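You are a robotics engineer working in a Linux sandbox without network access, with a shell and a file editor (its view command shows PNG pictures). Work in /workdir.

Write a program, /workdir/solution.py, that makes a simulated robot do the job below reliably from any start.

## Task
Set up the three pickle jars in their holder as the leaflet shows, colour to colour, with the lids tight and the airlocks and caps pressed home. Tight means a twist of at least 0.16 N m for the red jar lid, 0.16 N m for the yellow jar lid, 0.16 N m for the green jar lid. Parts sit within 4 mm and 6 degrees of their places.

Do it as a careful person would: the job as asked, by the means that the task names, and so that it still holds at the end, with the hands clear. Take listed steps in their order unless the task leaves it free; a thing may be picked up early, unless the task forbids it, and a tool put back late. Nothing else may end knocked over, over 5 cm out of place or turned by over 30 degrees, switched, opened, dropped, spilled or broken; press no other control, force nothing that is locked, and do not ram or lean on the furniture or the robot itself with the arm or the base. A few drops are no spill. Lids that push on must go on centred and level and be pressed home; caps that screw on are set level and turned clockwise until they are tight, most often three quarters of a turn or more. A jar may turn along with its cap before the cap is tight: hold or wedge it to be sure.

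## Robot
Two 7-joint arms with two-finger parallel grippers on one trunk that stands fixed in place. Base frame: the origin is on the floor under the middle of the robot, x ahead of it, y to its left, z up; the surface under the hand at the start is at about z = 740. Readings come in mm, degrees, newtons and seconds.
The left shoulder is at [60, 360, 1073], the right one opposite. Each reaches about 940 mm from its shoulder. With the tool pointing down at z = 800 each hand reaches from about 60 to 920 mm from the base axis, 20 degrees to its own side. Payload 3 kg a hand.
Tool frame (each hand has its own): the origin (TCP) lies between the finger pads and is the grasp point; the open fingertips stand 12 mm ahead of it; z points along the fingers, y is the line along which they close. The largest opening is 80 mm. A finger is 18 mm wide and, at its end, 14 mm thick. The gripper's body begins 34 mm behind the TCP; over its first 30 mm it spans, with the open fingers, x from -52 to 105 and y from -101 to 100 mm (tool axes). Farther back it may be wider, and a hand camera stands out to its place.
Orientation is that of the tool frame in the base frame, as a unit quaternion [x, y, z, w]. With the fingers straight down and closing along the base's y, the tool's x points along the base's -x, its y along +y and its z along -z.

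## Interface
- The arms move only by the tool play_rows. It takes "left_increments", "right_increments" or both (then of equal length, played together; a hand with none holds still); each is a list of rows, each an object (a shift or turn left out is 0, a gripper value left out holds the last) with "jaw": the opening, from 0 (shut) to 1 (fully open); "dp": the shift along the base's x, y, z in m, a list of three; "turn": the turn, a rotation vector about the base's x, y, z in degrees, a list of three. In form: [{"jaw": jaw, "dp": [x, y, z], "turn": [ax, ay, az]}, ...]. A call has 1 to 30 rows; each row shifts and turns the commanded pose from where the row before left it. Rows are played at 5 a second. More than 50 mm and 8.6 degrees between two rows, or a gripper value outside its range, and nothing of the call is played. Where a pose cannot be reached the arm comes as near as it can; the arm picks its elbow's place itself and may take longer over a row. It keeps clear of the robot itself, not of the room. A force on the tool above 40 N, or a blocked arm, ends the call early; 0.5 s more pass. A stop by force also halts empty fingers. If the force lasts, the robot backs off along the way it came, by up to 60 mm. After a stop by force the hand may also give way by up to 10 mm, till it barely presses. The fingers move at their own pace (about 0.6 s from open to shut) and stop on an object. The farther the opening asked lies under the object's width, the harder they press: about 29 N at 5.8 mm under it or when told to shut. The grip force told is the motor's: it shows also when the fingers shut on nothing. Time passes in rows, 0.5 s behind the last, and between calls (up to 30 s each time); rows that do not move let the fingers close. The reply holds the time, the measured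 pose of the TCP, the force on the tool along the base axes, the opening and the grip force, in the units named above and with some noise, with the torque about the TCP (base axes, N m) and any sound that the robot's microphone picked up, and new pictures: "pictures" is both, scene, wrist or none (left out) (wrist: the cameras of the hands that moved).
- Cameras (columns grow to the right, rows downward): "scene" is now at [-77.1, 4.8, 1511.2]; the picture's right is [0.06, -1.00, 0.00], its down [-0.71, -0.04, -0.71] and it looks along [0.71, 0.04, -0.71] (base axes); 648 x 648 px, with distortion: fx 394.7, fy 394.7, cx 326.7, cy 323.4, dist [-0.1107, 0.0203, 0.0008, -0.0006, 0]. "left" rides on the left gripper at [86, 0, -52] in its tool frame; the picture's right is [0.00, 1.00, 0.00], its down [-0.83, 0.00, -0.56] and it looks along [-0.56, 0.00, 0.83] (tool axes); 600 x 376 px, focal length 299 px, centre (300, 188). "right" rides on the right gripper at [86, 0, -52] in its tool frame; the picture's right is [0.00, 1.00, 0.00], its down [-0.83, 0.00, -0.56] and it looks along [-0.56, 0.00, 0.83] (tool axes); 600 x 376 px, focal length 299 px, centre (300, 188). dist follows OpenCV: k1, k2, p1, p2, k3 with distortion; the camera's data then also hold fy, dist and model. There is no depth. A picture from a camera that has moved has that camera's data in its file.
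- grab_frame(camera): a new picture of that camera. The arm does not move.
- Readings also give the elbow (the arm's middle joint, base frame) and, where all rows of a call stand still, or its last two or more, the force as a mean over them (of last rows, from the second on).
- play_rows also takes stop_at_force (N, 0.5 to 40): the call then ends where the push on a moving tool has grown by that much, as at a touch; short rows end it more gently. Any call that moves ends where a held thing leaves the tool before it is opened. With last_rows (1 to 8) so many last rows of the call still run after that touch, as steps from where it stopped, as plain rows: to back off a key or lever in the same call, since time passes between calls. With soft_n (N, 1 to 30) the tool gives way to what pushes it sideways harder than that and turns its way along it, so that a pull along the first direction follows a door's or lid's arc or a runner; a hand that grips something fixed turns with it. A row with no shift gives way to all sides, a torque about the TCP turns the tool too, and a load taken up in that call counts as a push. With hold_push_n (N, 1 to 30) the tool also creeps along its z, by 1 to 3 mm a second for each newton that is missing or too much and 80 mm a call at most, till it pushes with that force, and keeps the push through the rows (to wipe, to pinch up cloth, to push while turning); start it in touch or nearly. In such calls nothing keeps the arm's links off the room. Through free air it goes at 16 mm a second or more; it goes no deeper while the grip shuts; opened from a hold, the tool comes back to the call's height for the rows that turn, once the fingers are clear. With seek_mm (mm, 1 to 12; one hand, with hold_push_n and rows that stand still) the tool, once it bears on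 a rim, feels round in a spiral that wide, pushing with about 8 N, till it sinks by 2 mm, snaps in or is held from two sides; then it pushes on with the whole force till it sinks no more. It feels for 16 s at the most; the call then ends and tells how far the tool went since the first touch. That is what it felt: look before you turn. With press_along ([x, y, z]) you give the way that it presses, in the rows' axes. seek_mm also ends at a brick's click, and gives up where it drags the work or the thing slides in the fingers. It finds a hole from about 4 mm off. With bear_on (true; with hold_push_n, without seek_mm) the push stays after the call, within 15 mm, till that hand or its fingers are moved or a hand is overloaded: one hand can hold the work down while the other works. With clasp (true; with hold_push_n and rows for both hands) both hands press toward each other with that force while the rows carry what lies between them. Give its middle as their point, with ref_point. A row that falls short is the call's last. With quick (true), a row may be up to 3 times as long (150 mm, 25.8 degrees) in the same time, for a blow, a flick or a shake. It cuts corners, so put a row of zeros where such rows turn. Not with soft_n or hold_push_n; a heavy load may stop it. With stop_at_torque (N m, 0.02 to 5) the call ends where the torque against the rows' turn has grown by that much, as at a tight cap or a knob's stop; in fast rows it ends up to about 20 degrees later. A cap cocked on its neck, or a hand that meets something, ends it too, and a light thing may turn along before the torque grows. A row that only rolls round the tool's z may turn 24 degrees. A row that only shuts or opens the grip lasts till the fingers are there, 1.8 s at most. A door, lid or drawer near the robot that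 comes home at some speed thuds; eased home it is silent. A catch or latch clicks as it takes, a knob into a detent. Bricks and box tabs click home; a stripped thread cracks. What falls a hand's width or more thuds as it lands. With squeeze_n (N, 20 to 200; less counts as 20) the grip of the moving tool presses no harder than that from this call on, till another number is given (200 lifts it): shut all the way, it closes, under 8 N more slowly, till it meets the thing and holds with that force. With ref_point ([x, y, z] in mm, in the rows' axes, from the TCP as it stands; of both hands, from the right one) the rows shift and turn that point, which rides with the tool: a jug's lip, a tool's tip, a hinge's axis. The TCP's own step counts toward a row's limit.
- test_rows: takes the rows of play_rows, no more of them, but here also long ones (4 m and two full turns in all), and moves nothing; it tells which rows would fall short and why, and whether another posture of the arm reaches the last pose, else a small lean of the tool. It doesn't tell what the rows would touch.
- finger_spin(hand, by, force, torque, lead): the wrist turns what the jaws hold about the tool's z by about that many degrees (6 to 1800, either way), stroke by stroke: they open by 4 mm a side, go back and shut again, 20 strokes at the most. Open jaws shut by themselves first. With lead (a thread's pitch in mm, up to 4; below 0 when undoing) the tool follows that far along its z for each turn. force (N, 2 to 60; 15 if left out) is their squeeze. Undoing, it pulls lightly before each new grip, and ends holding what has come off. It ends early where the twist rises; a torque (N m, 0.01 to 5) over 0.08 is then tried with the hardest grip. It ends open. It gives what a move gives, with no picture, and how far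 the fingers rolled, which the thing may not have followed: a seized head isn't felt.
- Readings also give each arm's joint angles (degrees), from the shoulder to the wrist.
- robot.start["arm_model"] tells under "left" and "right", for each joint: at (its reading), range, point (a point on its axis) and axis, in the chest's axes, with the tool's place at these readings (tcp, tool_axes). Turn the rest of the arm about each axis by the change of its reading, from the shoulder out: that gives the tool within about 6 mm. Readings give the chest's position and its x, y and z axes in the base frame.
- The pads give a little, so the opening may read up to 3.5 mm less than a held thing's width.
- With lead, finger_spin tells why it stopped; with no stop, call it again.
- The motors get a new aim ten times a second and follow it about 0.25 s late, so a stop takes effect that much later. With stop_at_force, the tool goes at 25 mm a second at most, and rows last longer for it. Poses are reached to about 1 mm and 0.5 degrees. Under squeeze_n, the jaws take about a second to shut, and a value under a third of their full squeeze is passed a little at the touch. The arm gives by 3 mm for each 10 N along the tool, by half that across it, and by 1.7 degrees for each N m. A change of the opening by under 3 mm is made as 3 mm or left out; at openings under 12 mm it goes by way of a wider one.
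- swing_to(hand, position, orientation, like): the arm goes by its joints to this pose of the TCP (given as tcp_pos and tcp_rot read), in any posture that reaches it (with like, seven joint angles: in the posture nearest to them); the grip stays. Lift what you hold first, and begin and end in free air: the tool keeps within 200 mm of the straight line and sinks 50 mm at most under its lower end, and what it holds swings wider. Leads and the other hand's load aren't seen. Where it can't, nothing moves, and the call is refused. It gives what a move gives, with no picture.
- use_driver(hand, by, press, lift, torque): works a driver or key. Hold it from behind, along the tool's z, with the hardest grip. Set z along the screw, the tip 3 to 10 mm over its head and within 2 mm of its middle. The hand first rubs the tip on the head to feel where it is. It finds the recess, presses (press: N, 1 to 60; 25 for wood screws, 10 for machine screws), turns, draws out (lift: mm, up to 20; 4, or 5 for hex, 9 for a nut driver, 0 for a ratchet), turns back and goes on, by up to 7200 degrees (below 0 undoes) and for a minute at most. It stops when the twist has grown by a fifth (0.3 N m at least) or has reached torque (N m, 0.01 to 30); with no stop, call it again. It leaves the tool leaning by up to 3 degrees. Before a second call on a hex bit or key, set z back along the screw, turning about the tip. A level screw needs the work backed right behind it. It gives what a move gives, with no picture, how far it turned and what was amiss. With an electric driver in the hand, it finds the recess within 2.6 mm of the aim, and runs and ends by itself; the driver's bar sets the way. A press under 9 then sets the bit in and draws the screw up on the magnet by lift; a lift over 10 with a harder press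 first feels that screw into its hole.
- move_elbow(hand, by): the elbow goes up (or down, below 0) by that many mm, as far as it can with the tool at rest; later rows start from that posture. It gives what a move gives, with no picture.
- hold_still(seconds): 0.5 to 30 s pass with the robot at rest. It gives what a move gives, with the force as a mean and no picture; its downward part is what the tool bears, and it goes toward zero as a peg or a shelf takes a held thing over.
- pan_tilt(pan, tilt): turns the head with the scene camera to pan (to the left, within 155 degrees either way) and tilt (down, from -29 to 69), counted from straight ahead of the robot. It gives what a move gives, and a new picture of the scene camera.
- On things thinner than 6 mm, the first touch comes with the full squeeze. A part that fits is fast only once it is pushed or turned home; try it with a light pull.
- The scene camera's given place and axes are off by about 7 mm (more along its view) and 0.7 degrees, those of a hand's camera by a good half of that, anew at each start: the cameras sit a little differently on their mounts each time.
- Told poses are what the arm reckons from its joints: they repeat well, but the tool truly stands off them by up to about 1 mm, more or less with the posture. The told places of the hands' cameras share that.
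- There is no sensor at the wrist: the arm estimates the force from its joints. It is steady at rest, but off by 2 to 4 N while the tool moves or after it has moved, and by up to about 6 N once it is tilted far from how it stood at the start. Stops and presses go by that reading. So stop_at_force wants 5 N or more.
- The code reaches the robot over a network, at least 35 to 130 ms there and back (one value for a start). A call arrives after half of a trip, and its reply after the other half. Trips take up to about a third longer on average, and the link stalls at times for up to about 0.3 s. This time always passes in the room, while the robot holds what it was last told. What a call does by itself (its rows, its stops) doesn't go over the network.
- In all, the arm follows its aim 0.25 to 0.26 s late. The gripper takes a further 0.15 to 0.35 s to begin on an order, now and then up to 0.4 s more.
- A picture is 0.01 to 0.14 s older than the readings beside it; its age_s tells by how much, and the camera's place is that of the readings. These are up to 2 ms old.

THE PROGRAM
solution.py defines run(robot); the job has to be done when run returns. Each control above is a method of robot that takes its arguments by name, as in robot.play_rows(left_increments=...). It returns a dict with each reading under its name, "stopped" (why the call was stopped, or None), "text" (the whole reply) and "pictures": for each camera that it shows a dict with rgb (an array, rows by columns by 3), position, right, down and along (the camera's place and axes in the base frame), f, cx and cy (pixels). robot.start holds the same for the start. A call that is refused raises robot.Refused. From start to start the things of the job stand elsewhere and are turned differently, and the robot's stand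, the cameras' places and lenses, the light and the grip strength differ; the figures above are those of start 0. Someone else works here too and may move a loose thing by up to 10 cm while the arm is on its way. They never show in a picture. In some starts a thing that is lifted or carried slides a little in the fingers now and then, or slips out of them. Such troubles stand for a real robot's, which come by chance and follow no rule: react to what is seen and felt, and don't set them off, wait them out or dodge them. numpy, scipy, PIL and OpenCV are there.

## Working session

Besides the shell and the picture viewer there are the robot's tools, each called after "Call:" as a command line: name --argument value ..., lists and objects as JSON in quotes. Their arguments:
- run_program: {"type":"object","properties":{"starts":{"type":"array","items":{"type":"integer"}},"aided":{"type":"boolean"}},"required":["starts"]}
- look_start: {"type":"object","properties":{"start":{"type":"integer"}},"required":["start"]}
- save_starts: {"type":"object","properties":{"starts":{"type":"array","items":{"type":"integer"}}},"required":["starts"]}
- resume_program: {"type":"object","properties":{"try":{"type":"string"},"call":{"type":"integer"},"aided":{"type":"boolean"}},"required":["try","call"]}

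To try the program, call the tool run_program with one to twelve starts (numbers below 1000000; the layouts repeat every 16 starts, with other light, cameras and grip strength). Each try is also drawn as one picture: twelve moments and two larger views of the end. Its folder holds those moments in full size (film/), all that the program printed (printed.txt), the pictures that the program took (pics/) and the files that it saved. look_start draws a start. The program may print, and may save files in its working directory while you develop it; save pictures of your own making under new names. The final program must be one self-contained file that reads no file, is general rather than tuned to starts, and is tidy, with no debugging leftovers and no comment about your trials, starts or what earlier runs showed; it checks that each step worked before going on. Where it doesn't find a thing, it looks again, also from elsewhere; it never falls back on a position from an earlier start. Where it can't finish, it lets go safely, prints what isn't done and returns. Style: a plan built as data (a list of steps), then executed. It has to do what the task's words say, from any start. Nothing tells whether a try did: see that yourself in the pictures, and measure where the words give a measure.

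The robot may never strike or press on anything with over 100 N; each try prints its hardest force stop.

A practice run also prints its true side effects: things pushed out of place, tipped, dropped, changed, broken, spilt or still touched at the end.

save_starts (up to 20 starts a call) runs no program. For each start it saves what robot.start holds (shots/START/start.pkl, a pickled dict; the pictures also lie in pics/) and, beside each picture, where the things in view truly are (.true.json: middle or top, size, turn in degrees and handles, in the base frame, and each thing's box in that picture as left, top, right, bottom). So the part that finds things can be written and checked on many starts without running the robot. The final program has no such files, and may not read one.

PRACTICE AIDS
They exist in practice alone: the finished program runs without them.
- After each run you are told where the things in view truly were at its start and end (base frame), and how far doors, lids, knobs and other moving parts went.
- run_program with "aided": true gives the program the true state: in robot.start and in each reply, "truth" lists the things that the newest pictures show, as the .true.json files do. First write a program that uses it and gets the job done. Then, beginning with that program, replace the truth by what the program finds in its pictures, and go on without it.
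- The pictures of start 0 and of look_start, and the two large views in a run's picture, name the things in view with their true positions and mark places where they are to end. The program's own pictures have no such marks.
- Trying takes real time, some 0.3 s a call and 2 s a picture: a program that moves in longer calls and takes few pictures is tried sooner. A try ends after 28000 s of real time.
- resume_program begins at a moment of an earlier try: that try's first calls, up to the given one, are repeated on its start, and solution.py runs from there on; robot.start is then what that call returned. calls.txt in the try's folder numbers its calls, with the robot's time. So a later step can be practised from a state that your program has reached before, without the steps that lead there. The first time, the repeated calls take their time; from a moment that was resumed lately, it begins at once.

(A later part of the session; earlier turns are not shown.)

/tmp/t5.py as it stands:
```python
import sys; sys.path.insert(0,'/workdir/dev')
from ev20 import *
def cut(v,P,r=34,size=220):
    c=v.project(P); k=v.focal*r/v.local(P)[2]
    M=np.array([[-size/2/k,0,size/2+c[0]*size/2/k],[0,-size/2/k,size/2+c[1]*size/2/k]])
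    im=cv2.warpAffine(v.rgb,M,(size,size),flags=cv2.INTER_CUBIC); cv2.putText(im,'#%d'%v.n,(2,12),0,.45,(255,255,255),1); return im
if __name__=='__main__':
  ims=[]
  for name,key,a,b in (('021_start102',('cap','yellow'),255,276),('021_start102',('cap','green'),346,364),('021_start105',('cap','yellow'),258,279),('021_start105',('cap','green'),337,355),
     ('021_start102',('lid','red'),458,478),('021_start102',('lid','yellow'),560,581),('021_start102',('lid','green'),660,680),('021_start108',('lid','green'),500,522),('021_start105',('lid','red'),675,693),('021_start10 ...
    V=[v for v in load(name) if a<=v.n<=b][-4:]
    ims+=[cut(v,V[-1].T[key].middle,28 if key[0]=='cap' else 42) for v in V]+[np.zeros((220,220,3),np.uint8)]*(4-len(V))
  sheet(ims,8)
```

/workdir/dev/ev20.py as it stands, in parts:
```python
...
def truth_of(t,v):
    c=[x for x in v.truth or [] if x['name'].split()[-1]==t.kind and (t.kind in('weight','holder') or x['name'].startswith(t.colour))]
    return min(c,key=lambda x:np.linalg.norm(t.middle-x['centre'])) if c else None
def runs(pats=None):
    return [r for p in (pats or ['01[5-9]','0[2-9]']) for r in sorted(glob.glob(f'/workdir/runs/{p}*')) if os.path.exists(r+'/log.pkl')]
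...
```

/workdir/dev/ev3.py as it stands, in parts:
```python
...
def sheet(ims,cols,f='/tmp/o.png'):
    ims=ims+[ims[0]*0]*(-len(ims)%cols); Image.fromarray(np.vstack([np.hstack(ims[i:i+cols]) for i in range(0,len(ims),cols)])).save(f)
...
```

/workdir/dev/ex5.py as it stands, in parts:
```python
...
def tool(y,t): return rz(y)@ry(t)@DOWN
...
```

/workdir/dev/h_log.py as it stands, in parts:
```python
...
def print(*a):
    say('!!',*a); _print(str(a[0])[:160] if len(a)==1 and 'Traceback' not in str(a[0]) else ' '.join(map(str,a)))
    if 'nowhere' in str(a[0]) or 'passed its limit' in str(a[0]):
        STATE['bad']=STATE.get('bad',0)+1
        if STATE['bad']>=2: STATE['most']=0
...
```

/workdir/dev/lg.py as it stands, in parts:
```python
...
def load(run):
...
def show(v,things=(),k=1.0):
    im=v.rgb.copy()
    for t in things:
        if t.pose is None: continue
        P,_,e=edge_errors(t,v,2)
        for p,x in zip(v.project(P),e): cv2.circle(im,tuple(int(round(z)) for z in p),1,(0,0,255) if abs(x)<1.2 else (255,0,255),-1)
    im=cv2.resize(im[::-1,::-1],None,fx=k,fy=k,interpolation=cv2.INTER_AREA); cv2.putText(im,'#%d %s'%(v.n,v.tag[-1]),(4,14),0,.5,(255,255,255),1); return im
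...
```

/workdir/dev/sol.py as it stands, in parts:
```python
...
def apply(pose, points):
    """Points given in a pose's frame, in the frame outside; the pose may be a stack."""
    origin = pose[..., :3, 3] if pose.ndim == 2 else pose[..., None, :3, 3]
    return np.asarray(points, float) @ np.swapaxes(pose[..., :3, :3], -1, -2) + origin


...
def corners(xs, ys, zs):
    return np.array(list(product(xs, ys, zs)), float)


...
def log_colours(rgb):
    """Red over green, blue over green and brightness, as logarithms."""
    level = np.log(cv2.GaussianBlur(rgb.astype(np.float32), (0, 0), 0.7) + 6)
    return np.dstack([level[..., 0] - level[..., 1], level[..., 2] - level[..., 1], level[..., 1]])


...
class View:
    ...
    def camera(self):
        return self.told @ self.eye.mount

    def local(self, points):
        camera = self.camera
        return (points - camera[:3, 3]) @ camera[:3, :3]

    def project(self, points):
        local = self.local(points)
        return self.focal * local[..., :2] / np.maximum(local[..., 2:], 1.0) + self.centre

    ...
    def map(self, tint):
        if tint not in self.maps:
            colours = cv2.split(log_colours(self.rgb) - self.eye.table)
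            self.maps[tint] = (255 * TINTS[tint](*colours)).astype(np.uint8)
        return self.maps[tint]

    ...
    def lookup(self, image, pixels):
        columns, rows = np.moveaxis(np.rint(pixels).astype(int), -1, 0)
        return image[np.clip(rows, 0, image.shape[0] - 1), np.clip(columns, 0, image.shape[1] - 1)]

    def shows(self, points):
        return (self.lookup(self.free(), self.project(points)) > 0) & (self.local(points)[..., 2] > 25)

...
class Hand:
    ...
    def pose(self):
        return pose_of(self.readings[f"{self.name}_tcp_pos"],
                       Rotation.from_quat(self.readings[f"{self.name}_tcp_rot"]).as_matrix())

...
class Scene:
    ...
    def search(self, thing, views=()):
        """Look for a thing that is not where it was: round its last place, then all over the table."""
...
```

```bash
cd /workdir && for r in runs/021_*; do echo $r; grep -v "feel\|shut\|elbow" $r/trace.txt | cut -c1-170 | head -70; done
```

```text
runs/021_start102
   0.0 #0 STEP find the things
 112.3 #103 STEP flip
 112.3 #103 STEP flip red cap
 154.0 #126    SHOT red cap ag 0.85/110 err (-0.4,0.5,0.5) lean 0.0/0
 154.0 #126   take red cap (677.6,-18.5,746.5) right slant 35 skew 0 cost 10.4 to (595.4,124.6,759.0) lean 90
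 161.8 #132    recheck True red cap ag 0.88/120 err (0.0,-0.0,0.5) lean 0.0/0
 165.2 #135    recheck True red cap ag 0.97/120 err (1.0,1.0,0.5) lean 0.0/0
 174.3 #141    grasp red cap ag 1.00/89 err (0.1,0.2,-0.4) lean 89.7/90 change (0.2,-1.0,-0.4) (-0.0,-0.2,0.0)
 179.7 #146    recheck True red cap ag 0.96/103 err (-0.3,-1.0,-0.0) lean 90.0/90
 211.2 #170    SHOT red cap ag 0.31/49 err (-0.3,-1.0,-0.0) lean 90.0/90
 211.2 #170 !! flip red cap: no relay
 211.2 #170 STEP flip yellow cap
 240.5 #195    SHOT yellow cap ag 0.79/110 err (-0.4,-0.0,0.5) lean 0.0/0
 240.5 #195   take yellow cap (532.6,-387.0,746.5) right slant 35 skew 0 cost 7.5 to (524.6,-124.6,759.0) lean 90
 246.7 #201    recheck True yellow cap ag 1.00/120 err (-0.5,-0.2,0.5) lean 0.0/0
 249.9 #204    recheck True yellow cap ag 0.77/120 err (-0.3,1.5,0.5) lean 0.0/0
 258.8 #210    grasp yellow cap ag 1.00/85 err (-0.7,0.9,-0.8) lean 89.9/90 change (-0.5,-0.7,-1.5) (0.1,0.1,-0.0)
 264.2 #215    recheck True yellow cap ag 1.00/103 err (-0.7,0.5,-0.0) lean 90.0/90
 288.0 #235    SHOT yellow cap ag 1.00/103 err (-0.7,0.5,-0.0) lean 90.0/90
 288.0 #235   take yellow cap (518.3,-122.5,759.0) right slant 145 skew 0 cost 11.0 to (520.0,-120.0,753.0) lean 180
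 297.5 #241    recheck True yellow cap ag 0.99/104 err (-0.2,-1.0,-0.0) lean 90.0/90
 301.0 #244    recheck True yellow cap ag 1.00/120 err (-0.4,-0.4,-0.0) lean 90.0/90
 316.2 #251    grasp yellow cap ag 0.99/90 err (-1.7,-0.1,0.0) lean 179.5/179 change (-0.5,-0.6,0.9) (-0.1,-0.6,0.1)
 321.3 #256    recheck True yellow cap ag 0.36/120 err (-1.2,-0.7,0.5) lean 180.0/180
 348.6 #276    SHOT yellow cap ag 0.40/110 err (-1.2,-0.7,0.5) lean 180.0/180
 348.6 #276 STEP flip green cap
 369.5 #295    SHOT green cap ag 1.00/110 err (-0.4,-0.0,0.5) lean 0.0/0
 369.5 #295   take green cap (555.6,-30.0,746.5) left slant 35 skew 0 cost 6.5 to (566.5,-40.0,759.0) lean 90
 387.0 #305    recheck True green cap ag 0.31/120 err (-1.8,-1.2,0.5) lean 0.0/0
 390.4 #308    recheck True green cap ag 0.17/120 err (-4.0,-5.1,0.5) lean 0.0/0
 391.4 #309   take green cap (552.0,-35.1,746.5) left slant 35 skew 0 cost 6.3 to (566.5,-40.0,759.0) lean 90
 393.2 #311    recheck True green cap ag 0.30/120 err (-1.8,-1.3,0.5) lean 0.0/0
 396.6 #314    recheck True green cap ag 0.11/118 err (-4.2,-5.9,0.5) lean 0.0/0
 406.6 #321    grasp green cap ag 1.00/54 err (-0.7,1.3,-2.7) lean 90.0/90 change (3.6,-0.4,-2.3) (0.3,0.0,-0.2)
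 411.9 #326    recheck False green cap ag 0.00/98 err (27.0,-10.0,13.0) lean 90.0/180
 411.9 #326    SEARCH green cap
 441.8 #345    found green cap (532.2,-30.5,746.5) lean 0 
 463.5 #364    SHOT green cap ag 0.95/110 err (-0.8,-0.5,0.5) lean 0.0/180
 463.5 #364 !! flip green cap: no relay
 463.5 #364 STEP flip red lid
 489.8 #383    SHOT red lid ag 0.86/178 err (-0.3,-0.2,-0.5) lean 0.0/0
 489.8 #383   take red lid (399.7,-126.2,749.5) left slant 25 skew 0 cost 3.1 to (449.5,-20.0,769.5) lean 90
 505.1 #393    recheck True red lid ag 0.94/186 err (0.6,-1.4,-0.5) lean 0.0/0
 508.5 #396    recheck True red lid ag 0.87/147 err (0.3,0.2,-0.5) lean 0.0/0
 520.5 #404    grasp red lid ag 0.98/126 err (-0.3,1.3,-0.6) lean 89.7/90 change (-0.2,-0.8,-0.5) (0.2,-0.3,-0.1)
 526.5 #409    recheck True red lid ag 0.75/121 err (-0.4,2.0,-0.5) lean 90.0/90
 557.9 #432    SHOT red lid ag 0.36/120 err (-0.4,2.0,-0.5) lean 90.0/90
 557.9 #432   take red lid (440.6,-25.0,769.5) left slant 145 skew 0 cost 10.9 to (440.0,-20.0,759.0) lean 180
 570.9 #441    recheck True red lid ag 0.90/120 err (-0.5,0.5,-0.5) lean 90.0/90
 574.3 #444    recheck True red lid ag 0.70/120 err (-0.4,1.3,-0.5) lean 90.0/90
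 584.0 #450    grasp red lid ag 0.76/90 err (-0.7,-2.9,1.0) lean 176.0/180 change (-2.8,-0.1,1.3) (-0.1,-3.8,0.0)
 589.3 #455    recheck True red lid ag 0.54/120 at (439.6,-18.5,749.5)
 620.1 #478    SHOT red lid ag 0.56/120 at (439.6,-18.5,749.5)
 620.1 #478 STEP flip yellow lid
 642.2 #497    SHOT yellow lid ag 0.86/178 at (610.9,-143.1,749.5)
 642.2 #497   take yellow lid (610.9,-143.1,749.5) right slant 30 skew 0 cost 3.3 to (626.7,-146.7,769.5) lean 90
 648.2 #503    recheck True yellow lid ag 0.93/193 at (610.1,-143.0,749.5)
 651.4 #506    recheck True yellow lid ag 0.10/118 at (611.4,-144.4,749.5)
 660.0 #513    grasp yellow lid ag 0.94/131 at (618.7,-139.1,797.6) change (-1.7,-0.2,0.3) (0.0,-2.0,-0.0)
 665.3 #518    recheck True yellow lid ag 0.61/122 err (2.9,3.8,-0.5) lean 90.0/90
 688.8 #538    SHOT yellow lid ag 0.13/120 err (2.9,3.8,-0.5) lean 90.0/90
 688.8 #538   take yellow lid (616.9,-144.2,769.5) right slant 145 skew 0 cost 7.0 to (620.0,-140.0,759.0) lean 180
 698.1 #544    recheck True yellow lid ag 0.85/120 err (0.0,0.0,-0.5) lean 90.0/90
 698.1 #544   take yellow lid (614.0,-148.0,769.5) right slant 145 skew 0 cost 6.8 to (620.0,-140.0,759.0) lean 180
 699.2 #546    recheck True yellow lid ag 0.81/120 err (-0.6,-0.9,-0.5) lean 90.0/90
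 702.6 #549    recheck True yellow lid ag 0.72/120 err (-0.7,-0.7,-0.5) lean 90.0/90
 714.2 #556    grasp yellow lid ag 0.94/89 err (-0.4,-2.9,-0.7) lean 179.2/180 change (0.3,0.1,-0.6) (-0.1,-0.9,0.0)
 719.3 #561    recheck True yellow lid ag 0.27/120 err (-0.8,-0.9,-0.5) lean 180.0/180
 740.9 #581    SHOT yellow lid ag 0.90/120 err (-0.8,-0.9,-0.5) lean 180.0/180
 740.9 #581 STEP flip green lid
runs/021_start105
   0.0 #0 STEP find the things
 106.5 #100 STEP flip
 106.5 #100 STEP flip red cap
 148.0 #119    SHOT red cap ag 0.48/79 err (-1.6,-1.6,0.5) lean 0.0/0
 148.0 #119   take red cap (507.4,165.4,746.5) left slant 35 skew 0 cost 8.2 to (515.4,175.4,759.0) lean 90
 157.4 #124    recheck True red cap ag 0.28/120 err (-0.1,-0.5,0.5) lean 0.0/0
 160.6 #127    recheck True red cap ag 0.84/73 err (-4.5,-4.9,0.5) lean 0.0/0
 175.5 #136    grasp red cap ag 1.00/93 err (-0.2,1.7,2.1) lean 90.3/90 change (5.5,0.7,-4.4) (0.3,0.3,-0.2)
 180.6 #141    recheck True red cap ag 1.00/61 err (-1.2,1.1,-0.0) lean 90.0/90
 210.6 #162    SHOT red cap ag 0.81/74 err (-1.2,1.1,-0.0) lean 90.0/90
 210.6 #162 !! flip red cap: no relay
 210.6 #162 STEP flip yellow cap
 236.5 #185    SHOT yellow cap ag 0.75/106 err (-0.9,-0.5,0.5) lean 0.0/0
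 236.5 #185   take yellow cap (580.1,-213.5,746.5) left slant 35 skew 0 cost 7.7 to (524.6,-15.4,759.0) lean 90
 252.2 #195    recheck True yellow cap ag 1.00/120 err (-0.7,2.1,0.5) lean 0.0/0
 256.4 #198    recheck True yellow cap ag 0.23/73 err (0.4,0.6,0.5) lean 0.0/0
 267.0 #205    grasp yellow cap ag 1.00/82 err (-0.6,-1.0,2.3) lean 89.7/90 change (1.1,0.5,-2.7) (0.1,0.1,-0.1)
 272.4 #210    recheck True yellow cap ag 1.00/100 err (-0.0,-0.9,-0.0) lean 90.0/90
 301.4 #233    SHOT yellow cap ag 0.06/53 err (-0.0,-0.9,-0.0) lean 90.0/90
 301.4 #233   take yellow cap (522.0,-21.9,759.0) left slant 125 skew 0 cost 7.7 to (520.0,-20.0,753.0) lean 180
 316.1 #242    recheck True yellow cap ag 0.23/120 err (0.1,0.2,-0.0) lean 90.0/90
 320.1 #245    recheck True yellow cap ag 0.51/114 err (0.5,1.1,-0.0) lean 90.0/90
 327.8 #251    grasp yellow cap ag 0.82/73 err (-1.1,-1.2,1.5) lean 179.0/180 change (-0.2,1.5,-2.1) (-0.4,-0.7,-0.6)
 333.0 #256    recheck True yellow cap ag 1.00/119 err (-0.7,-0.3,0.5) lean 180.0/180
 365.4 #279    SHOT yellow cap ag 0.30/106 err (-0.7,-0.3,0.5) lean 180.0/180
 365.4 #279 STEP flip green cap
 387.1 #298    SHOT green cap ag 0.26/106 err (-0.9,-0.5,0.5) lean 0.0/0
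 387.1 #298   take green cap (626.1,-330.5,746.5) right slant 35 skew 0 cost 8.5 to (620.0,-193.5,759.0) lean 90
 394.0 #304    recheck True green cap ag 0.87/120 err (0.3,-0.1,0.5) lean 0.0/0
 397.4 #307    recheck True green cap ag 0.36/73 err (2.3,1.7,0.5) lean 0.0/0
 409.6 #315    grasp green cap ag 0.55/85 err (-1.5,-0.7,3.2) lean 94.8/90 change (3.3,-1.8,-3.9) (-2.3,4.8,1.6)
 414.4 #320    recheck False green cap ag 0.00/56 err (-1.0,44.0,13.0) lean 90.0/180
 414.4 #320    SEARCH green cap
 435.8 #336    found green cap (621.6,-244.2,746.5) lean 180 
 457.9 #355    SHOT green cap ag 0.91/106 err (0.6,-0.2,0.5) lean 180.0/180
 457.9 #355   take green cap (621.6,-244.2,746.5) right slant 180 skew 0 cost 0.0 to (620.0,-200.0,753.0) lean 180
 463.7 #361    recheck True green cap ag 0.96/120 err (-0.6,0.1,0.5) lean 180.0/180
 467.1 #364    recheck True green cap ag 0.57/120 err (-0.5,0.3,0.5) lean 180.0/180
 472.1 #370    grasp green cap ag 0.71/79 err (0.1,-2.0,1.6) lean 177.8/180 change (2.2,0.9,-1.2) (0.2,-2.1,-0.0)
 476.6 #375    recheck False green cap ag 0.34/114 err (-4.0,1.0,-9.5) lean 180.0/144
 476.6 #375    SEARCH green cap
 663.0 #535 !! flip green cap: the green cap is nowhere to be seen
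 663.0 #535 STEP flip red lid
 663.0 #535    SEARCH green cap
 751.2 #612    found green cap (617.3,-107.9,780.5) lean 0 
 773.7 #630    SHOT red lid ag 0.74/164 err (-0.4,-1.2,-0.5) lean 0.0/0
 773.7 #630   take red lid (874.6,-154.2,749.5) right slant 25 skew 0 cost 7.7 to (620.0,-190.5,769.5) lean 90
 779.9 #635    recheck True red lid ag 0.48/187 err (0.4,-0.7,-0.5) lean 0.0/0
 783.9 #638    recheck True red lid ag 0.55/128 err (0.9,-0.6,-0.5) lean 0.0/0
 794.2 #644    grasp red lid ag 0.90/135 err (-1.0,-3.1,-2.1) lean 89.0/90 change (-0.3,-0.7,-1.3) (0.2,-1.1,-0.1)
 798.3 #649    recheck False red lid ag 0.00/114 at (620.0,-200.0,769.5)
 798.3 #649    SEARCH red lid
 835.2 #674    found red lid (650.6,-251.4,749.5) lean 180 
 856.3 #693    SHOT red lid ag 0.66/120 at (650.6,-251.4,749.5)
 856.3 #693   take red lid (650.6,-251.4,749.5) right slant 180 skew 0 cost 0.1 to (620.0,-200.0,759.0) lean 180
 859.9 #698    recheck True red lid ag 0.90/120 at (650.4,-250.8,749.5)
 863.3 #701    recheck True red lid ag 0.86/99 at (650.4,-251.1,749.5)
 868.4 #707    grasp red lid ag 0.98/63 err (-1.4,0.1,-1.6) lean 178.3/180 change (-0.8,0.2,1.2) (0.1,-1.6,-0.0)
 873.2 #712    recheck False red lid ag 0.17/120 err (-3.0,2.0,-12.5) lean 180.0/174
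 873.2 #712    SEARCH red lid
1052.4 #860 !! flip red lid: the red lid is nowhere to be seen
1052.4 #860 STEP flip yellow lid
1052.4 #860    SEARCH red lid
1052.4 #860 !! ^^^^^^^^^^^^^^^^^^
  File "solution.py", line 1471, in look_round
    views += self.picture_from(hand, pose)
             ~~~~~~~~~~~~~~~~~^^^^^^^^^^^^
  File "solution.py", line 1436, in picture_from
    hand.travel(pose, self.room())
    ~~~~~~~~~~~^^^^^^^^^^^^^^^^^^^
runs/021_start108
   0.0 #0 STEP find the things
 100.6 #100 STEP flip
 100.6 #100 STEP flip red cap
 138.7 #119    SHOT red cap ag 1.00/79 err (-0.4,0.6,0.5) lean 0.0/0
 138.7 #119   take red cap (760.6,131.6,746.5) left slant 35 skew 0 cost 11.3 to (466.5,-60.0,759.0) lean 90
 147.0 #124    recheck True red cap ag 0.99/120 err (-0.4,1.1,0.5) lean 0.0/0
 150.4 #127    recheck True red cap ag 0.14/73 err (3.9,-1.8,0.5) lean 0.0/0
 164.3 #136    grasp red cap ag 1.00/58 err (-0.7,0.4,0.4) lean 90.6/90 change (3.9,-0.3,-3.5) (-0.1,0.4,0.1)
 169.6 #141    recheck True red cap ag 1.00/62 err (-0.8,0.0,-0.0) lean 90.0/90
 197.9 #163    SHOT red cap ag 0.62/95 err (-0.8,0.0,-0.0) lean 90.0/90
 197.9 #163 !! flip red cap: no relay
 197.9 #163 STEP flip yellow cap
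 221.2 #182    SHOT yellow cap ag 1.00/108 err (-1.6,-0.5,0.5) lean 0.0/0
 221.2 #182   take yellow cap (756.4,-457.5,746.5) right slant 35 skew 0 cost 5.1 to (466.5,-140.0,759.0) lean 90
 228.4 #188    recheck True yellow cap ag 1.00/120 err (-1.4,0.2,0.5) lean 0.0/0
 231.6 #191    recheck True yellow cap ag 0.92/120 err (0.1,0.4,0.5) lean 0.0/0
 244.1 #198    grasp yellow cap ag 1.00/85 err (-0.9,-0.0,0.4) lean 89.9/90 change (-0.4,0.8,-1.2) (0.1,-0.1,-0.1)
 249.4 #203    recheck True yellow cap ag 1.00/100 err (-1.1,-0.1,-0.0) lean 90.0/90
 276.0 #223    SHOT yellow cap ag 0.77/93 err (-1.1,-0.1,-0.0) lean 90.0/90
 276.0 #223 !! flip yellow cap: no relay
 276.0 #223 STEP flip green cap
 311.7 #248    SHOT green cap ag 1.00/79 err (-0.8,0.2,0.5) lean 0.0/0
 311.7 #248   take green cap (504.2,12.2,746.5) right slant 35 skew 0 cost 10.7 to (384.6,-84.6,759.0) lean 90
 327.1 #258    recheck True green cap ag 0.29/120 err (-0.5,0.1,0.5) lean 0.0/0
 330.3 #261    recheck True green cap ag 0.40/73 err (-0.1,2.6,0.5) lean 0.0/0
 339.7 #268    grasp green cap ag 1.00/59 err (-0.8,-0.0,-0.8) lean 89.9/90 change (1.8,1.5,-2.0) (-0.0,0.2,0.0)
 345.0 #273    recheck True green cap ag 1.00/60 err (-0.6,1.0,0.0) lean 90.0/90
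 370.7 #293    SHOT green cap ag 0.78/101 err (-0.6,1.0,0.0) lean 90.0/90
 370.7 #293 !! flip green cap: no relay
 370.7 #293 STEP flip red lid
 394.4 #312    SHOT red lid ag 0.58/176 err (-0.8,-1.1,-0.5) lean 0.0/0
 394.4 #312   take red lid (577.2,-427.1,749.5) right slant 35 skew 0 cost 6.7 to (409.5,20.0,769.5) lean 90
 400.5 #318    recheck True red lid ag 0.66/164 err (-0.6,-0.3,-0.5) lean 0.0/0
 403.7 #321    recheck True red lid ag 0.56/118 err (-1.2,-2.3,-0.5) lean 0.0/0
 415.1 #328    grasp red lid ag 0.85/130 err (-2.0,0.4,-1.0) lean 87.4/90 change (-3.9,0.5,-0.5) (0.0,-2.8,-0.0)
 420.4 #333    recheck True red lid ag 0.70/118 err (-0.7,-0.2,-0.5) lean 90.0/90
 453.6 #356    SHOT red lid ag 0.41/116 err (-0.7,-0.2,-0.5) lean 90.0/90
 453.6 #356 !! flip red lid: no relay
 453.6 #356 STEP flip yellow lid
 481.1 #381    SHOT yellow lid ag 0.61/176 err (0.0,-0.7,-0.5) lean 0.0/0
 481.1 #381   take yellow lid (493.0,-308.7,749.5) right slant 30 skew 0 cost 3.6 to (506.7,-233.3,769.5) lean 90
 485.8 #386    recheck True yellow lid ag 0.96/191 err (0.0,-0.5,-0.5) lean 0.0/0
 489.0 #389    recheck True yellow lid ag 0.50/151 err (-0.3,-1.3,-0.5) lean 0.0/0
 503.1 #396    grasp yellow lid ag 0.95/128 err (-1.4,-1.4,0.5) lean 89.0/90 change (-1.6,-0.6,-1.4) (-0.2,-1.3,0.1)
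 508.3 #401    recheck True yellow lid ag 0.72/121 err (-1.3,-0.6,-0.5) lean 90.0/90
 534.3 #421    SHOT yellow lid ag 0.46/114 err (-1.3,-0.6,-0.5) lean 90.0/90
 534.3 #421 !! flip yellow lid: no relay
 534.3 #421 STEP flip green lid
 556.1 #440    SHOT green lid ag 0.80/176 err (-0.3,-0.2,-0.5) lean 0.0/0
 556.1 #440   take green lid (646.7,-262.2,749.5) right slant 30 skew 0 cost 4.2 to (646.7,-293.3,769.5) lean 90
 563.1 #446    recheck True green lid ag 0.89/191 err (-0.4,-0.0,-0.5) lean 0.0/0
 566.6 #449    recheck True green lid ag 0.68/151 err (-0.9,-0.5,-0.5) lean 0.0/0
 580.3 #457    grasp green lid ag 0.99/125 err (-1.7,-0.6,-0.2) lean 88.6/90 change (-2.1,-1.9,-1.2) (-0.1,-1.7,0.1)
 585.9 #462    recheck True green lid ag 0.73/121 err (-1.1,-0.9,-0.5) lean 90.0/90
 610.5 #482    SHOT green lid ag 0.88/116 err (-1.1,-0.9,-0.5) lean 90.0/90
 610.5 #482   take green lid (633.9,-291.9,769.5) right slant 145 skew 0 cost 9.5 to (640.0,-300.0,759.0) lean 180
 617.0 #488    recheck True green lid ag 0.68/120 err (-0.4,0.7,-0.5) lean 90.0/90
 620.5 #491    recheck True green lid ag 0.47/120 err (-0.7,0.8,-0.5) lean 90.0/90
 628.0 #497    grasp green lid ag 0.96/85 err (-2.4,-2.1,0.1) lean 179.3/180 change (2.2,1.2,-1.2) (0.2,-0.8,-0.2)
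 633.4 #502    recheck True green lid ag 0.88/120 at (640.8,-298.1,749.5)
 654.9 #522    SHOT green lid ag 0.53/120 at (640.8,-298.1,749.5)
 654.9 #522 STEP flip red weight
 686.6 #546    SHOT red weight ag 1.00/106 at (745.0,445.8,753.5)
 686.6 #546   take red weight (745.0,445.8,753.5) left slant 60 skew 0 cost 8.4 to (669.5,349.5,761.5) lean 90
 693.4 #552    recheck True red weight ag 1.00/120 at (744.7,446.9,753.5)
 696.8 #555    recheck True red weight ag 1.00/54 at (745.3,446.8,753.5)
 706.4 #562    grasp red weight ag 1.00/23 at (659.7,341.0,791.5) change (0.1,1.1,0.1) (-0.0,0.0,-0.0)
 711.8 #567    recheck True red weight ag 0.99/120 at (657.3,346.6,761.5)
 736.8 #587    SHOT red weight ag 0.30/88 at (657.3,346.6,761.5)
 736.8 #587   take red weight (657.3,346.6,761.5) left slant 109 skew 0 cost 5.0 to (653.2,333.2,764.0) lean 135
```

```bash
cd /workdir && grep -H -A6 "slipped" runs/0*/trace.txt | grep "slipped\|found\|SEARCH" | cut -c1-200; for r in runs/018*; do echo $r $(grep -c "take " $r/trace.txt) $(tail -1 $r/trace.txt | cut -c1-100); done; cat runs/018_start101/printed.txt | tail; ls runs/018_start101
```

```text
runs/018_start105/trace.txt: 305.1 #208 !! stand the yellow jar in its pocket: the yellow jar slipped out of the fingers
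runs/018_start105/trace.txt- 305.1 #208    SEARCH yellow jar
runs/018_start105/trace.txt- 350.0 #238    found yellow jar (418.6,31.4,769.0) lean 90 
runs/018_start105/trace.txt: 905.4 #569 !! press the green airlock into its lid: the green airlock slipped out of the fingers
runs/018_start105/trace.txt- 905.4 #569    SEARCH green airlock
runs/018_start105/trace.txt- 986.4 #636    found green airlock (802.2,-480.0,756.0) lean 90 
runs/018_start105/trace.txt:1181.3 #773 !! press the green cap onto its airlock: the green cap slipped out of the fingers
runs/018_start105/trace.txt-1181.3 #773    SEARCH green cap
runs/018_start105/trace.txt-1227.4 #803    found green cap (645.3,174.8,759.0) lean 90 
runs/018_start105/trace.txt-1227.4 #803 !! press the green cap onto its airlock: no way was found to bring the green cap to its seat
runs/018_start105/trace.txt-1227.4 #803 !! press the green cap onto its airlock: no way was found to bring the green cap to its seat
runs/018_start106/trace.txt: 580.6 #361 !! press the yellow airlock into its lid: the yellow airlock slipped out of the fingers
runs/018_start106/trace.txt- 580.6 #361    SEARCH yellow airlock
runs/018_start106/trace.txt- 621.5 #386    found yellow airlock (442.3,171.0,756.0) lean 90 
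runs/018_start101 15 802.7 #471 !! cpu 92 views 93 calls 471 t 802.7
runs/018_start102 16 1081.0 #713 !! cpu 106 views 138 calls 713 t 1081.0
runs/018_start103 16 821.1 #514 !! cpu 95 views 99 calls 514 t 821.1
runs/018_start104 12 620.7 #373 !! cpu 75 views 73 calls 373 t 620.7
runs/018_start105 23 1237.8 #807 !! cpu 132 views 144 calls 807 t 1237.8
runs/018_start106 15 811.4 #520 !! cpu 119 views 88 calls 520 t 811.4
runs/018_start107 19 959.1 #583 !! cpu 107 views 110 calls 583 t 959.1
runs/018_start108 24 1111.6 #735 !! cpu 152 views 133 calls 735 t 1111.6
All three jars are set up.
cpu 92 views 93 calls 471 t 802.7
calls.txt
film
film.png
log.pkl
pics
printed.txt
solution.py
trace.txt
```

```bash
cd /workdir && grep -H "recheck False" runs/01[5-9]*/trace.txt | cut -c1-200; grep -H "grasp" runs/018*/trace.txt | awk '{print}' | python3 -c "
import sys,re
for l in sys.stdin:
    m=re.search(r'change \((.*?)\) \((.*?)\)',l); a=[float(x) for x in m.group(1).split(',')]; b=[float(x) for x in m.group(2).split(',')]
    if max(map(abs,a))>3.5 or max(map(abs,b))>5: print(l.strip()[:190])
"
```

```text
runs/016_start0/trace.txt: 676.0 #399    recheck False yellow airlock ag 0.14/168 err (-6.0,0.0,-14.0) lean 90.0/90
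runs/016_start7/trace.txt: 154.8 #113    recheck False green airlock ag 0.01/149 err (-15.0,29.0,0.0) lean 90.0/90
runs/016_start7/trace.txt: 224.2 #165    recheck False yellow jar ag 0.00/92 err (-51.0,-92.0,0.0) lean 0.0/0
runs/018_start103/trace.txt: 154.6 #113    recheck False green airlock ag 0.01/150 err (-14.0,29.0,0.0) lean 90.0/90
runs/018_start104/trace.txt: 316.0 #238    recheck False yellow lid ag 0.01/187 err (24.8,41.6,-0.5) lean 0.0/0
runs/018_start105/trace.txt: 155.2 #114    recheck False red airlock ag 0.03/117 err (-8.0,-18.0,0.0) lean 90.0/90
runs/018_start105/trace.txt:1099.1 #715    recheck False green cap ag 0.00/120 err (9.6,72.8,0.5) lean 0.0/0
runs/018_start106/trace.txt: 238.0 #174    recheck False yellow weight ag 0.00/120 err (-42.5,-40.2,0.5) lean 0.0/0
runs/018_start106/trace.txt: 796.7 #476    recheck False green airlock ag 0.03/138 err (-27.0,-11.0,0.0) lean 90.0/90
runs/018_start107/trace.txt: 186.1 #120    recheck False red airlock ag 0.03/149 err (-1.0,-15.0,0.0) lean 90.0/90
runs/018_start108/trace.txt: 203.0 #137    recheck False green airlock ag 0.02/149 err (-28.0,-7.0,0.0) lean 90.0/90
runs/018_start108/trace.txt: 617.7 #426    recheck False green jar ag 0.00/96 err (26.0,9.0,0.0) lean 0.0/0
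runs/018_start102/trace.txt: 616.5 #384    grasp yellow cap ag 0.56/94 err (3.8,1.1,-6.5) lean 11.8/0 change (-1.8,0.5,5.6) (0.6,11.8,-0.2)
runs/018_start102/trace.txt: 620.3 #389    grasp yellow cap ag 1.00/48 err (2.7,-0.1,-1.7) lean 10.2/12 change (0.3,0.2,-4.1) (-0.3,-10.3,0.2)
runs/018_start102/trace.txt: 690.4 #436    grasp yellow cap ag 0.56/95 err (3.4,-0.1,-5.7) lean 10.9/2 change (0.7,-0.1,4.1) (0.3,10.7,-0.1)
runs/018_start102/trace.txt: 693.5 #441    grasp yellow cap ag 1.00/51 err (2.6,-0.6,-1.7) lean 10.8/13 change (-0.7,0.5,-3.5) (-0.1,-10.6,0.1)
runs/018_start102/trace.txt: 943.0 #611    grasp yellow cap ag 0.54/92 err (4.7,-0.2,-5.5) lean 10.5/2 change (-0.6,-0.9,3.8) (0.2,10.3,0.1)
runs/018_start102/trace.txt: 945.9 #616    grasp yellow cap ag 1.00/48 err (3.2,-0.6,-2.0) lean 10.2/12 change (0.3,0.2,-3.7) (-0.1,-10.1,0.1)
```

```bash
cd /workdir && grep -n -B12 -A32 "yellow jar slipped" runs/018_start105/trace.txt | cut -c1-170; grep -B9 "airlock slipped\|cap slipped" runs/018_start10[56]/trace.txt | cut -c1-190; python3 dev/lg.py 018_start105 $(python3 - <<E
import sys; sys.path.insert(0,'dev')
from lg import *
print(*[v.n for v in load('018_start105') if 208<v.n<=250][:9])
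E
)
```

```text
22- 262.8 #182     feel 8.0 free (-0.2,2.4,0.2) z 859.8
23- 262.8 #183    recheck True yellow jar ag 0.60/240 err (-1.3,-2.9,0.0) lean 0.0/0
24- 264.1 #184     feel 8.0 free (0.3,-2.5,0.2) z 859.8
25- 265.9 #185     shut 51.8 38.3
26- 282.9 #191     feel 8.0 touch (-0.9,-0.1,5.7) z 859.6
27- 285.0 #194    recheck True yellow jar ag 0.00/0 err (-1.0,0.0,0.0) lean 0.0/0
28- 285.0 #194   take yellow jar (460.0,-40.0,799.0) right slant 10 skew 0 cost 0.3 
29- 298.7 #203    recheck True yellow jar ag 0.99/96 err (-0.8,-1.5,-0.0) lean 0.0/0
30- 301.9 #205     feel 8.0 free (0.5,-0.1,1.0) z 854.9
31- 301.9 #206    recheck True yellow jar ag 0.59/120 err (-1.2,-1.6,-0.0) lean 0.0/0
32- 303.8 #207     shut 51.8 38.4
33- 305.1 #208     STOP play_rows stopped in row 3 (right hand): the held thing left the tool; the commanded pose is now the measured one
34: 305.1 #208 !! stand the yellow jar in its pocket: the yellow jar slipped out of the fingers
35- 305.1 #208 STEP stand the yellow jar in its pocket
36- 305.1 #208    SEARCH yellow jar
37- 350.0 #238    found yellow jar (418.6,31.4,769.0) lean 90 
38- 350.0 #238   take yellow jar (418.6,31.4,769.0) left slant 65 skew 0 cost 19.7 to (460.0,-40.0,740.0) lean 0
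39- 367.0 #244    recheck True yellow jar ag 0.99/120 err (-0.7,0.9,-0.0) lean 90.0/90
40- 370.4 #246     feel 8.0 free (-0.9,-0.7,-0.2) z 785.1
41- 370.4 #247    recheck True yellow jar ag 0.00/0 err (-0.7,0.9,-0.0) lean 90.0/90
42- 372.3 #248     shut 57.9 37.5
43- 385.3 #255     feel 8.0 touch (0.2,-0.5,6.8) z 791.5
44- 387.4 #258    recheck True yellow jar ag 0.00/0 err (0.0,0.0,0.0) lean 0.0/0
45- 387.4 #258   take yellow jar (460.0,-40.0,799.0) right slant 10 skew 0 cost 0.3 
46- 403.2 #267    recheck True yellow jar ag 1.00/96 err (-0.0,-1.1,-0.0) lean 0.0/0
47- 406.4 #269     feel 8.0 free (-0.4,-0.6,-0.3) z 853.6
48- 406.4 #270    recheck True yellow jar ag 0.56/120 err (-1.0,-1.0,-0.0) lean 0.0/0
49- 408.2 #271     shut 51.8 37.8
50- 413.5 #276    grasp yellow jar ag 1.00/120 err (-0.5,-1.6,0.4) lean 1.2/0 change (-0.4,-0.8,-0.9) (0.0,1.1,0.3)
51- 413.5 #276    holder True holder ag 0.82/478 err (-0.6,-1.3,-0.0) lean 0.0/0
52- 413.5 #276    lined holder ag 0.82/478 err (-0.6,-1.3,-0.0) lean 0.0/0 off (-1.1,1.4) z 861.7
53- 417.6 #278     feel 8.0 touch (0.1,-0.4,3.7) z 862.4
54- 419.7 #281    shows True yellow jar ag 0.78/99 err (-1.0,-1.2,2.5) lean 0.0/0
55- 419.7 #281    seated yellow jar ag 0.57/97 err (-0.6,-1.3,-0.0) lean 0.0/0 fast False
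56- 419.7 #281 STEP stand the red jar in its pocket
57- 419.7 #281   take red jar (685.5,486.2,799.0) left slant 10 skew 0 cost 1.2 
58- 431.6 #290    recheck True red jar ag 0.96/98 err (-2.2,1.2,-0.0) lean 0.0/0
59- 434.8 #292     feel 8.0 free (-0.1,0.0,-0.1) z 853.8
60- 434.8 #293    recheck True red jar ag 1.00/120 err (-1.6,0.6,-0.0) lean 0.0/0
61- 436.6 #294     shut 51.4 37.9
62- 442.0 #299    grasp red jar ag 0.99/120 err (-1.2,0.2,-0.2) lean 0.2/0 change (-0.1,-0.5,0.3) (0.1,0.0,0.1)
63- 442.0 #299    holder True holder ag 0.81/231 err (-1.8,0.2,-0.0) lean 0.0/0
64- 442.0 #299    lined holder ag 0.81/231 err (-1.8,0.2,-0.0) lean 0.0/0 off (-0.5,2.7) z 863.3
65- 445.7 #301     feel 8.0 free (0.8,0.9,2.9) z 863.2
66- 448.6 #304    shows True red jar ag 0.98/98 err (-1.0,-0.2,-0.9) lean 0.0/0
runs/018_start105/trace.txt- 881.4 #553    seated red airlock ag 0.00/106 err (-0.4,0.2,-0.0) lean 0.0/0 fast True
runs/018_start105/trace.txt- 881.4 #553 STEP press the green airlock into its lid
runs/018_start105/trace.txt- 881.4 #553   take green airlock (731.6,-294.5,756.0) right slant 65 skew 0 cost 6.1 
runs/018_start105/trace.txt- 895.4 #561    recheck True green airlock ag 0.94/175 err (0.1,-1.7,-0.0) lean 90.0/90
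runs/018_start105/trace.txt- 898.9 #563     feel 8.0 free (-0.1,-0.4,-0.3) z 755.7
runs/018_start105/trace.txt- 898.9 #564    recheck True green airlock ag 0.61/259 err (-0.0,-1.5,0.0) lean 90.0/90
runs/018_start105/trace.txt- 900.5 #565     shut 31.4 38.0
runs/018_start105/trace.txt- 905.4 #569     ['heard: thud']
runs/018_start105/trace.txt- 905.4 #569     STOP play_rows stopped in row 4 (right hand): the held thing left the tool; the commanded pose is now the measured one
runs/018_start105/trace.txt: 905.4 #569 !! press the green airlock into its lid: the green airlock slipped out of the fingers
--
runs/018_start105/trace.txt-1160.8 #757     feel 8.0 touch (0.0,-0.0,1.6) z 756.4
runs/018_start105/trace.txt-1162.9 #760    recheck True green cap ag 0.92/102 err (-0.9,-0.7,0.0) lean 90.0/90
runs/018_start105/trace.txt-1162.9 #760   take green cap (582.1,-157.7,759.0) right slant 40 skew 0 cost 2.9 
runs/018_start105/trace.txt-1171.3 #765    recheck True green cap ag 0.93/100 err (1.0,-2.9,0.0) lean 90.0/90
runs/018_start105/trace.txt-1174.7 #767     feel 8.0 free (0.5,-1.2,0.1) z 759.1
runs/018_start105/trace.txt-1174.7 #768    recheck True green cap ag 0.87/120 err (1.2,-2.1,0.0) lean 90.0/90
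runs/018_start105/trace.txt-1176.6 #769     shut 36.6 37.4
runs/018_start105/trace.txt-1181.3 #773     ['heard: thud']
runs/018_start105/trace.txt-1181.3 #773     STOP play_rows stopped in row 5 (right hand): the held thing left the tool; the commanded pose is now the measured one
runs/018_start105/trace.txt:1181.3 #773 !! press the green cap onto its airlock: the green cap slipped out of the fingers
--
runs/018_start106/trace.txt- 541.4 #344    shows True green lid ag 0.99/187 err (-1.1,0.1,-0.0) lean 0.0/0
runs/018_start106/trace.txt- 541.4 #344 STEP press the yellow airlock into its lid
runs/018_start106/trace.txt- 541.4 #344   take yellow airlock (504.0,-130.1,756.0) left slant 95 skew 0 cost 11.8 to (395.0,160.0,756.0) lean 90
runs/018_start106/trace.txt- 570.0 #353    recheck True yellow airlock ag 0.84/184 err (0.3,1.1,-0.0) lean 90.0/90
runs/018_start106/trace.txt- 573.4 #355     feel 8.0 free (-0.6,-0.2,0.1) z 756.1
runs/018_start106/trace.txt- 573.4 #356    recheck True yellow airlock ag 0.48/202 err (1.0,1.4,-0.0) lean 90.0/90
runs/018_start106/trace.txt- 575.3 #357     shut 31.0 28.8
runs/018_start106/trace.txt- 580.6 #361     ['heard: thud']
runs/018_start106/trace.txt- 580.6 #361     STOP play_rows stopped in row 13 (left hand): the held thing left the tool; the commanded pose is now the measured one
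runs/018_start106/trace.txt: 580.6 #361 !! press the yellow airlock into its lid: the yellow airlock slipped out of the fingers
```

View /tmp/o.png

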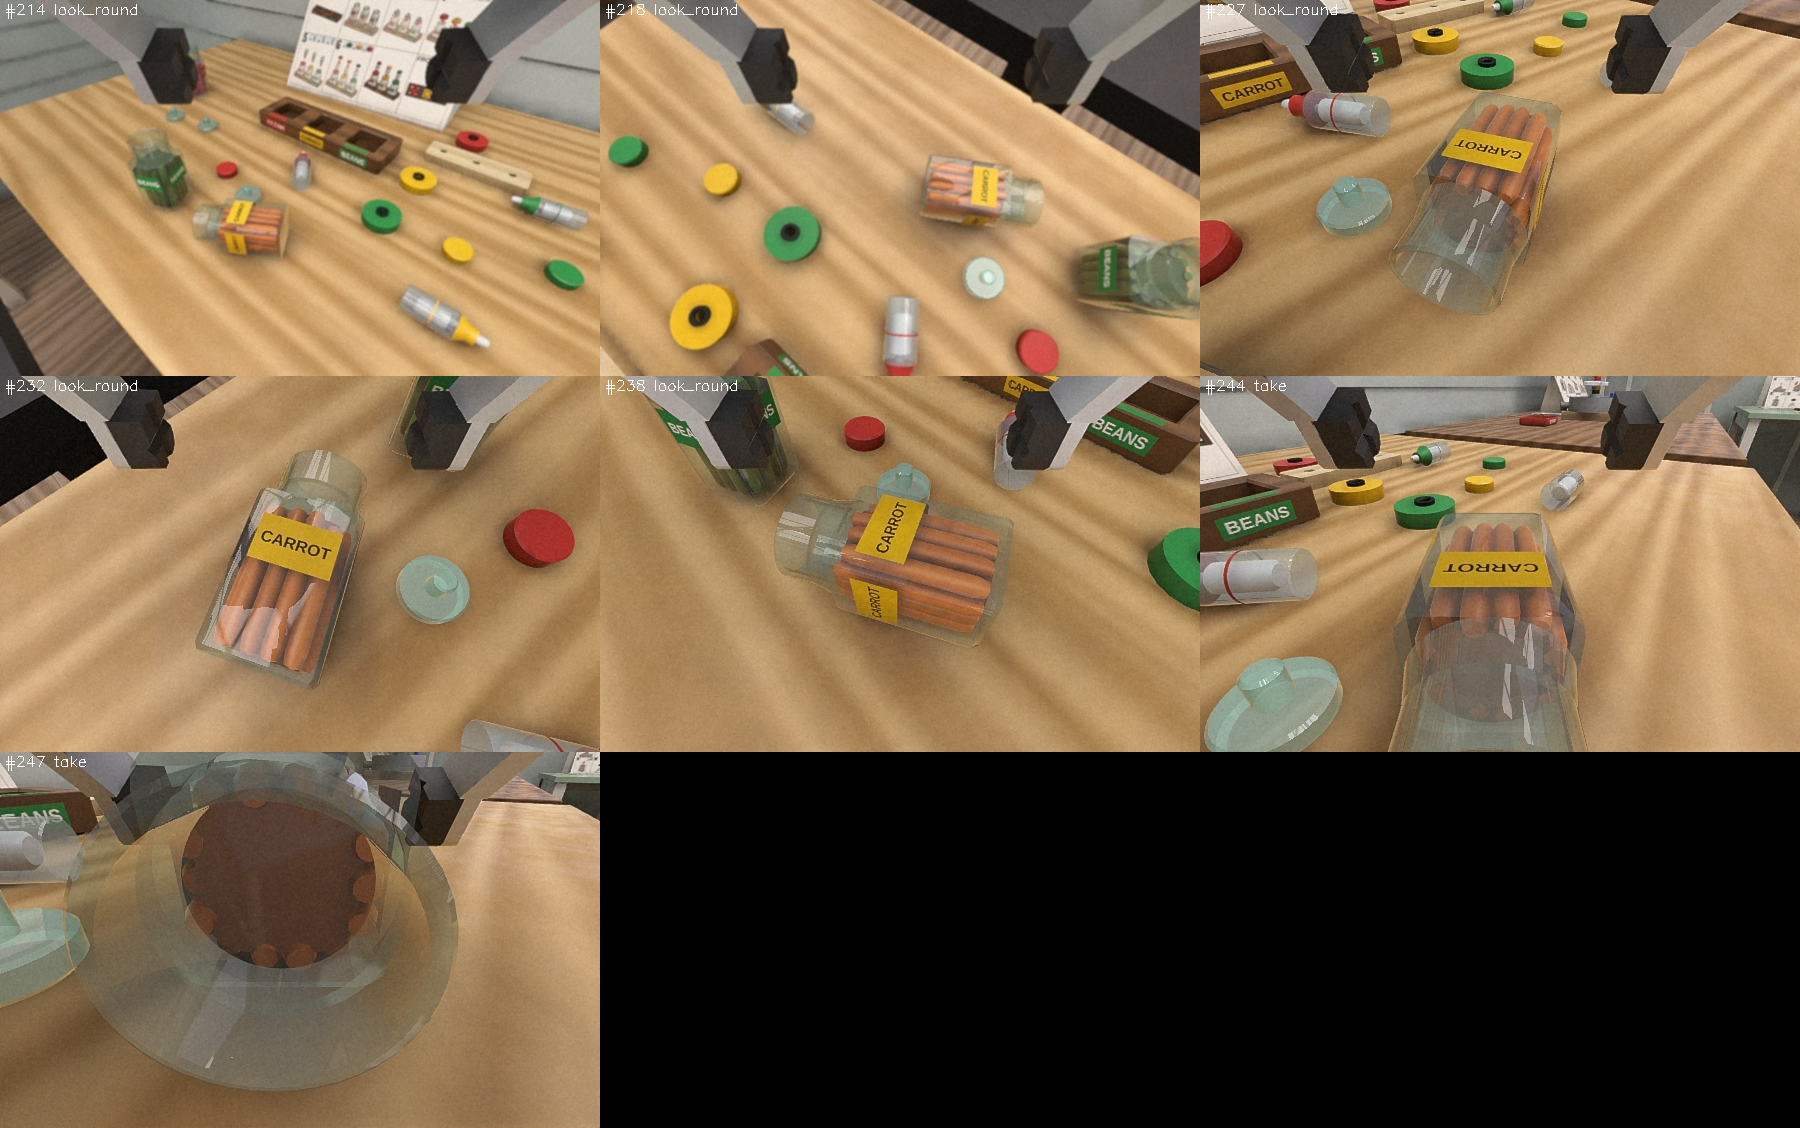

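```bash
cd /workdir
cp /tmp/t5.py dev/t5.py; cat > /tmp/a1.py <<'E'
import sys; sys.path.insert(0,'/workdir/dev')
from t5 import *
ims=[]
for name in ('018_start101','018_start103','018_start107'):
    V=load(name)
    for v in V:
        if v.tag[-1]=='let_go' and v.tag[-2]=='seat':
            A=[t for t in v.things if t.kind=='airlock' and t.placed]
            if A and not any(t.kind=='cap' and t.placed for t in v.things) and len(ims)<6 : ims.append(show(v,[min(A,key=lambda t:np.linalg.norm(t.middle-v.tool[:3,3]))],1))
sheet(ims,3)
# jar contents
R={}
for r in runs(['018']):
    for v in load(os.path.basename(r)):
        L=None
        for t in v.things:
            if t.kind=='jar' and t.pose is not None and not t.placed and not v.held and v.local(t.middle)[2]<330:
                x=truth_of(t,v)
                if x is None or np.linalg.norm(t.middle-x['centre'])>4: continue
                to=v.camera[:3,3]-t.middle; c=abs(to@t.pose[:3,2])/np.linalg.norm(to)
                if c>.75: continue
                L=log_colours(v.rgb)-v.eye.table if L is None else L
                for nm,zs in (('foot',(10,18,26)),('neck',(92,100,108))):
                    P=apply(t.pose,corners((-10,0,10),(-10,0,10),zs))
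                    if v.shows(P).all(): R.setdefault((t.colour,nm),[]).append(np.median(v.lookup(L,v.project(P)),0))
for k in sorted(R): print(k,len(R[k]),np.percentile(R[k],[10,50,90],axis=0).T.round(2).tolist())
E
python3 /tmp/a1.py
```

```text
Traceback (most recent call last):
  File "/tmp/a1.py", line 10, in <module>
    sheet(ims,3)
    ~~~~~^^^^^^^
  File "/workdir/dev/ev3.py", line 24, in sheet
    ims=ims+[ims[0]*0]*(-len(ims)%cols); Image.fromarray(np.vstack([np.hstack(ims[i:i+cols]) for i in range(0,len(ims),cols)])).save(f)
             ~~~^^^
IndexError: list index out of range
```

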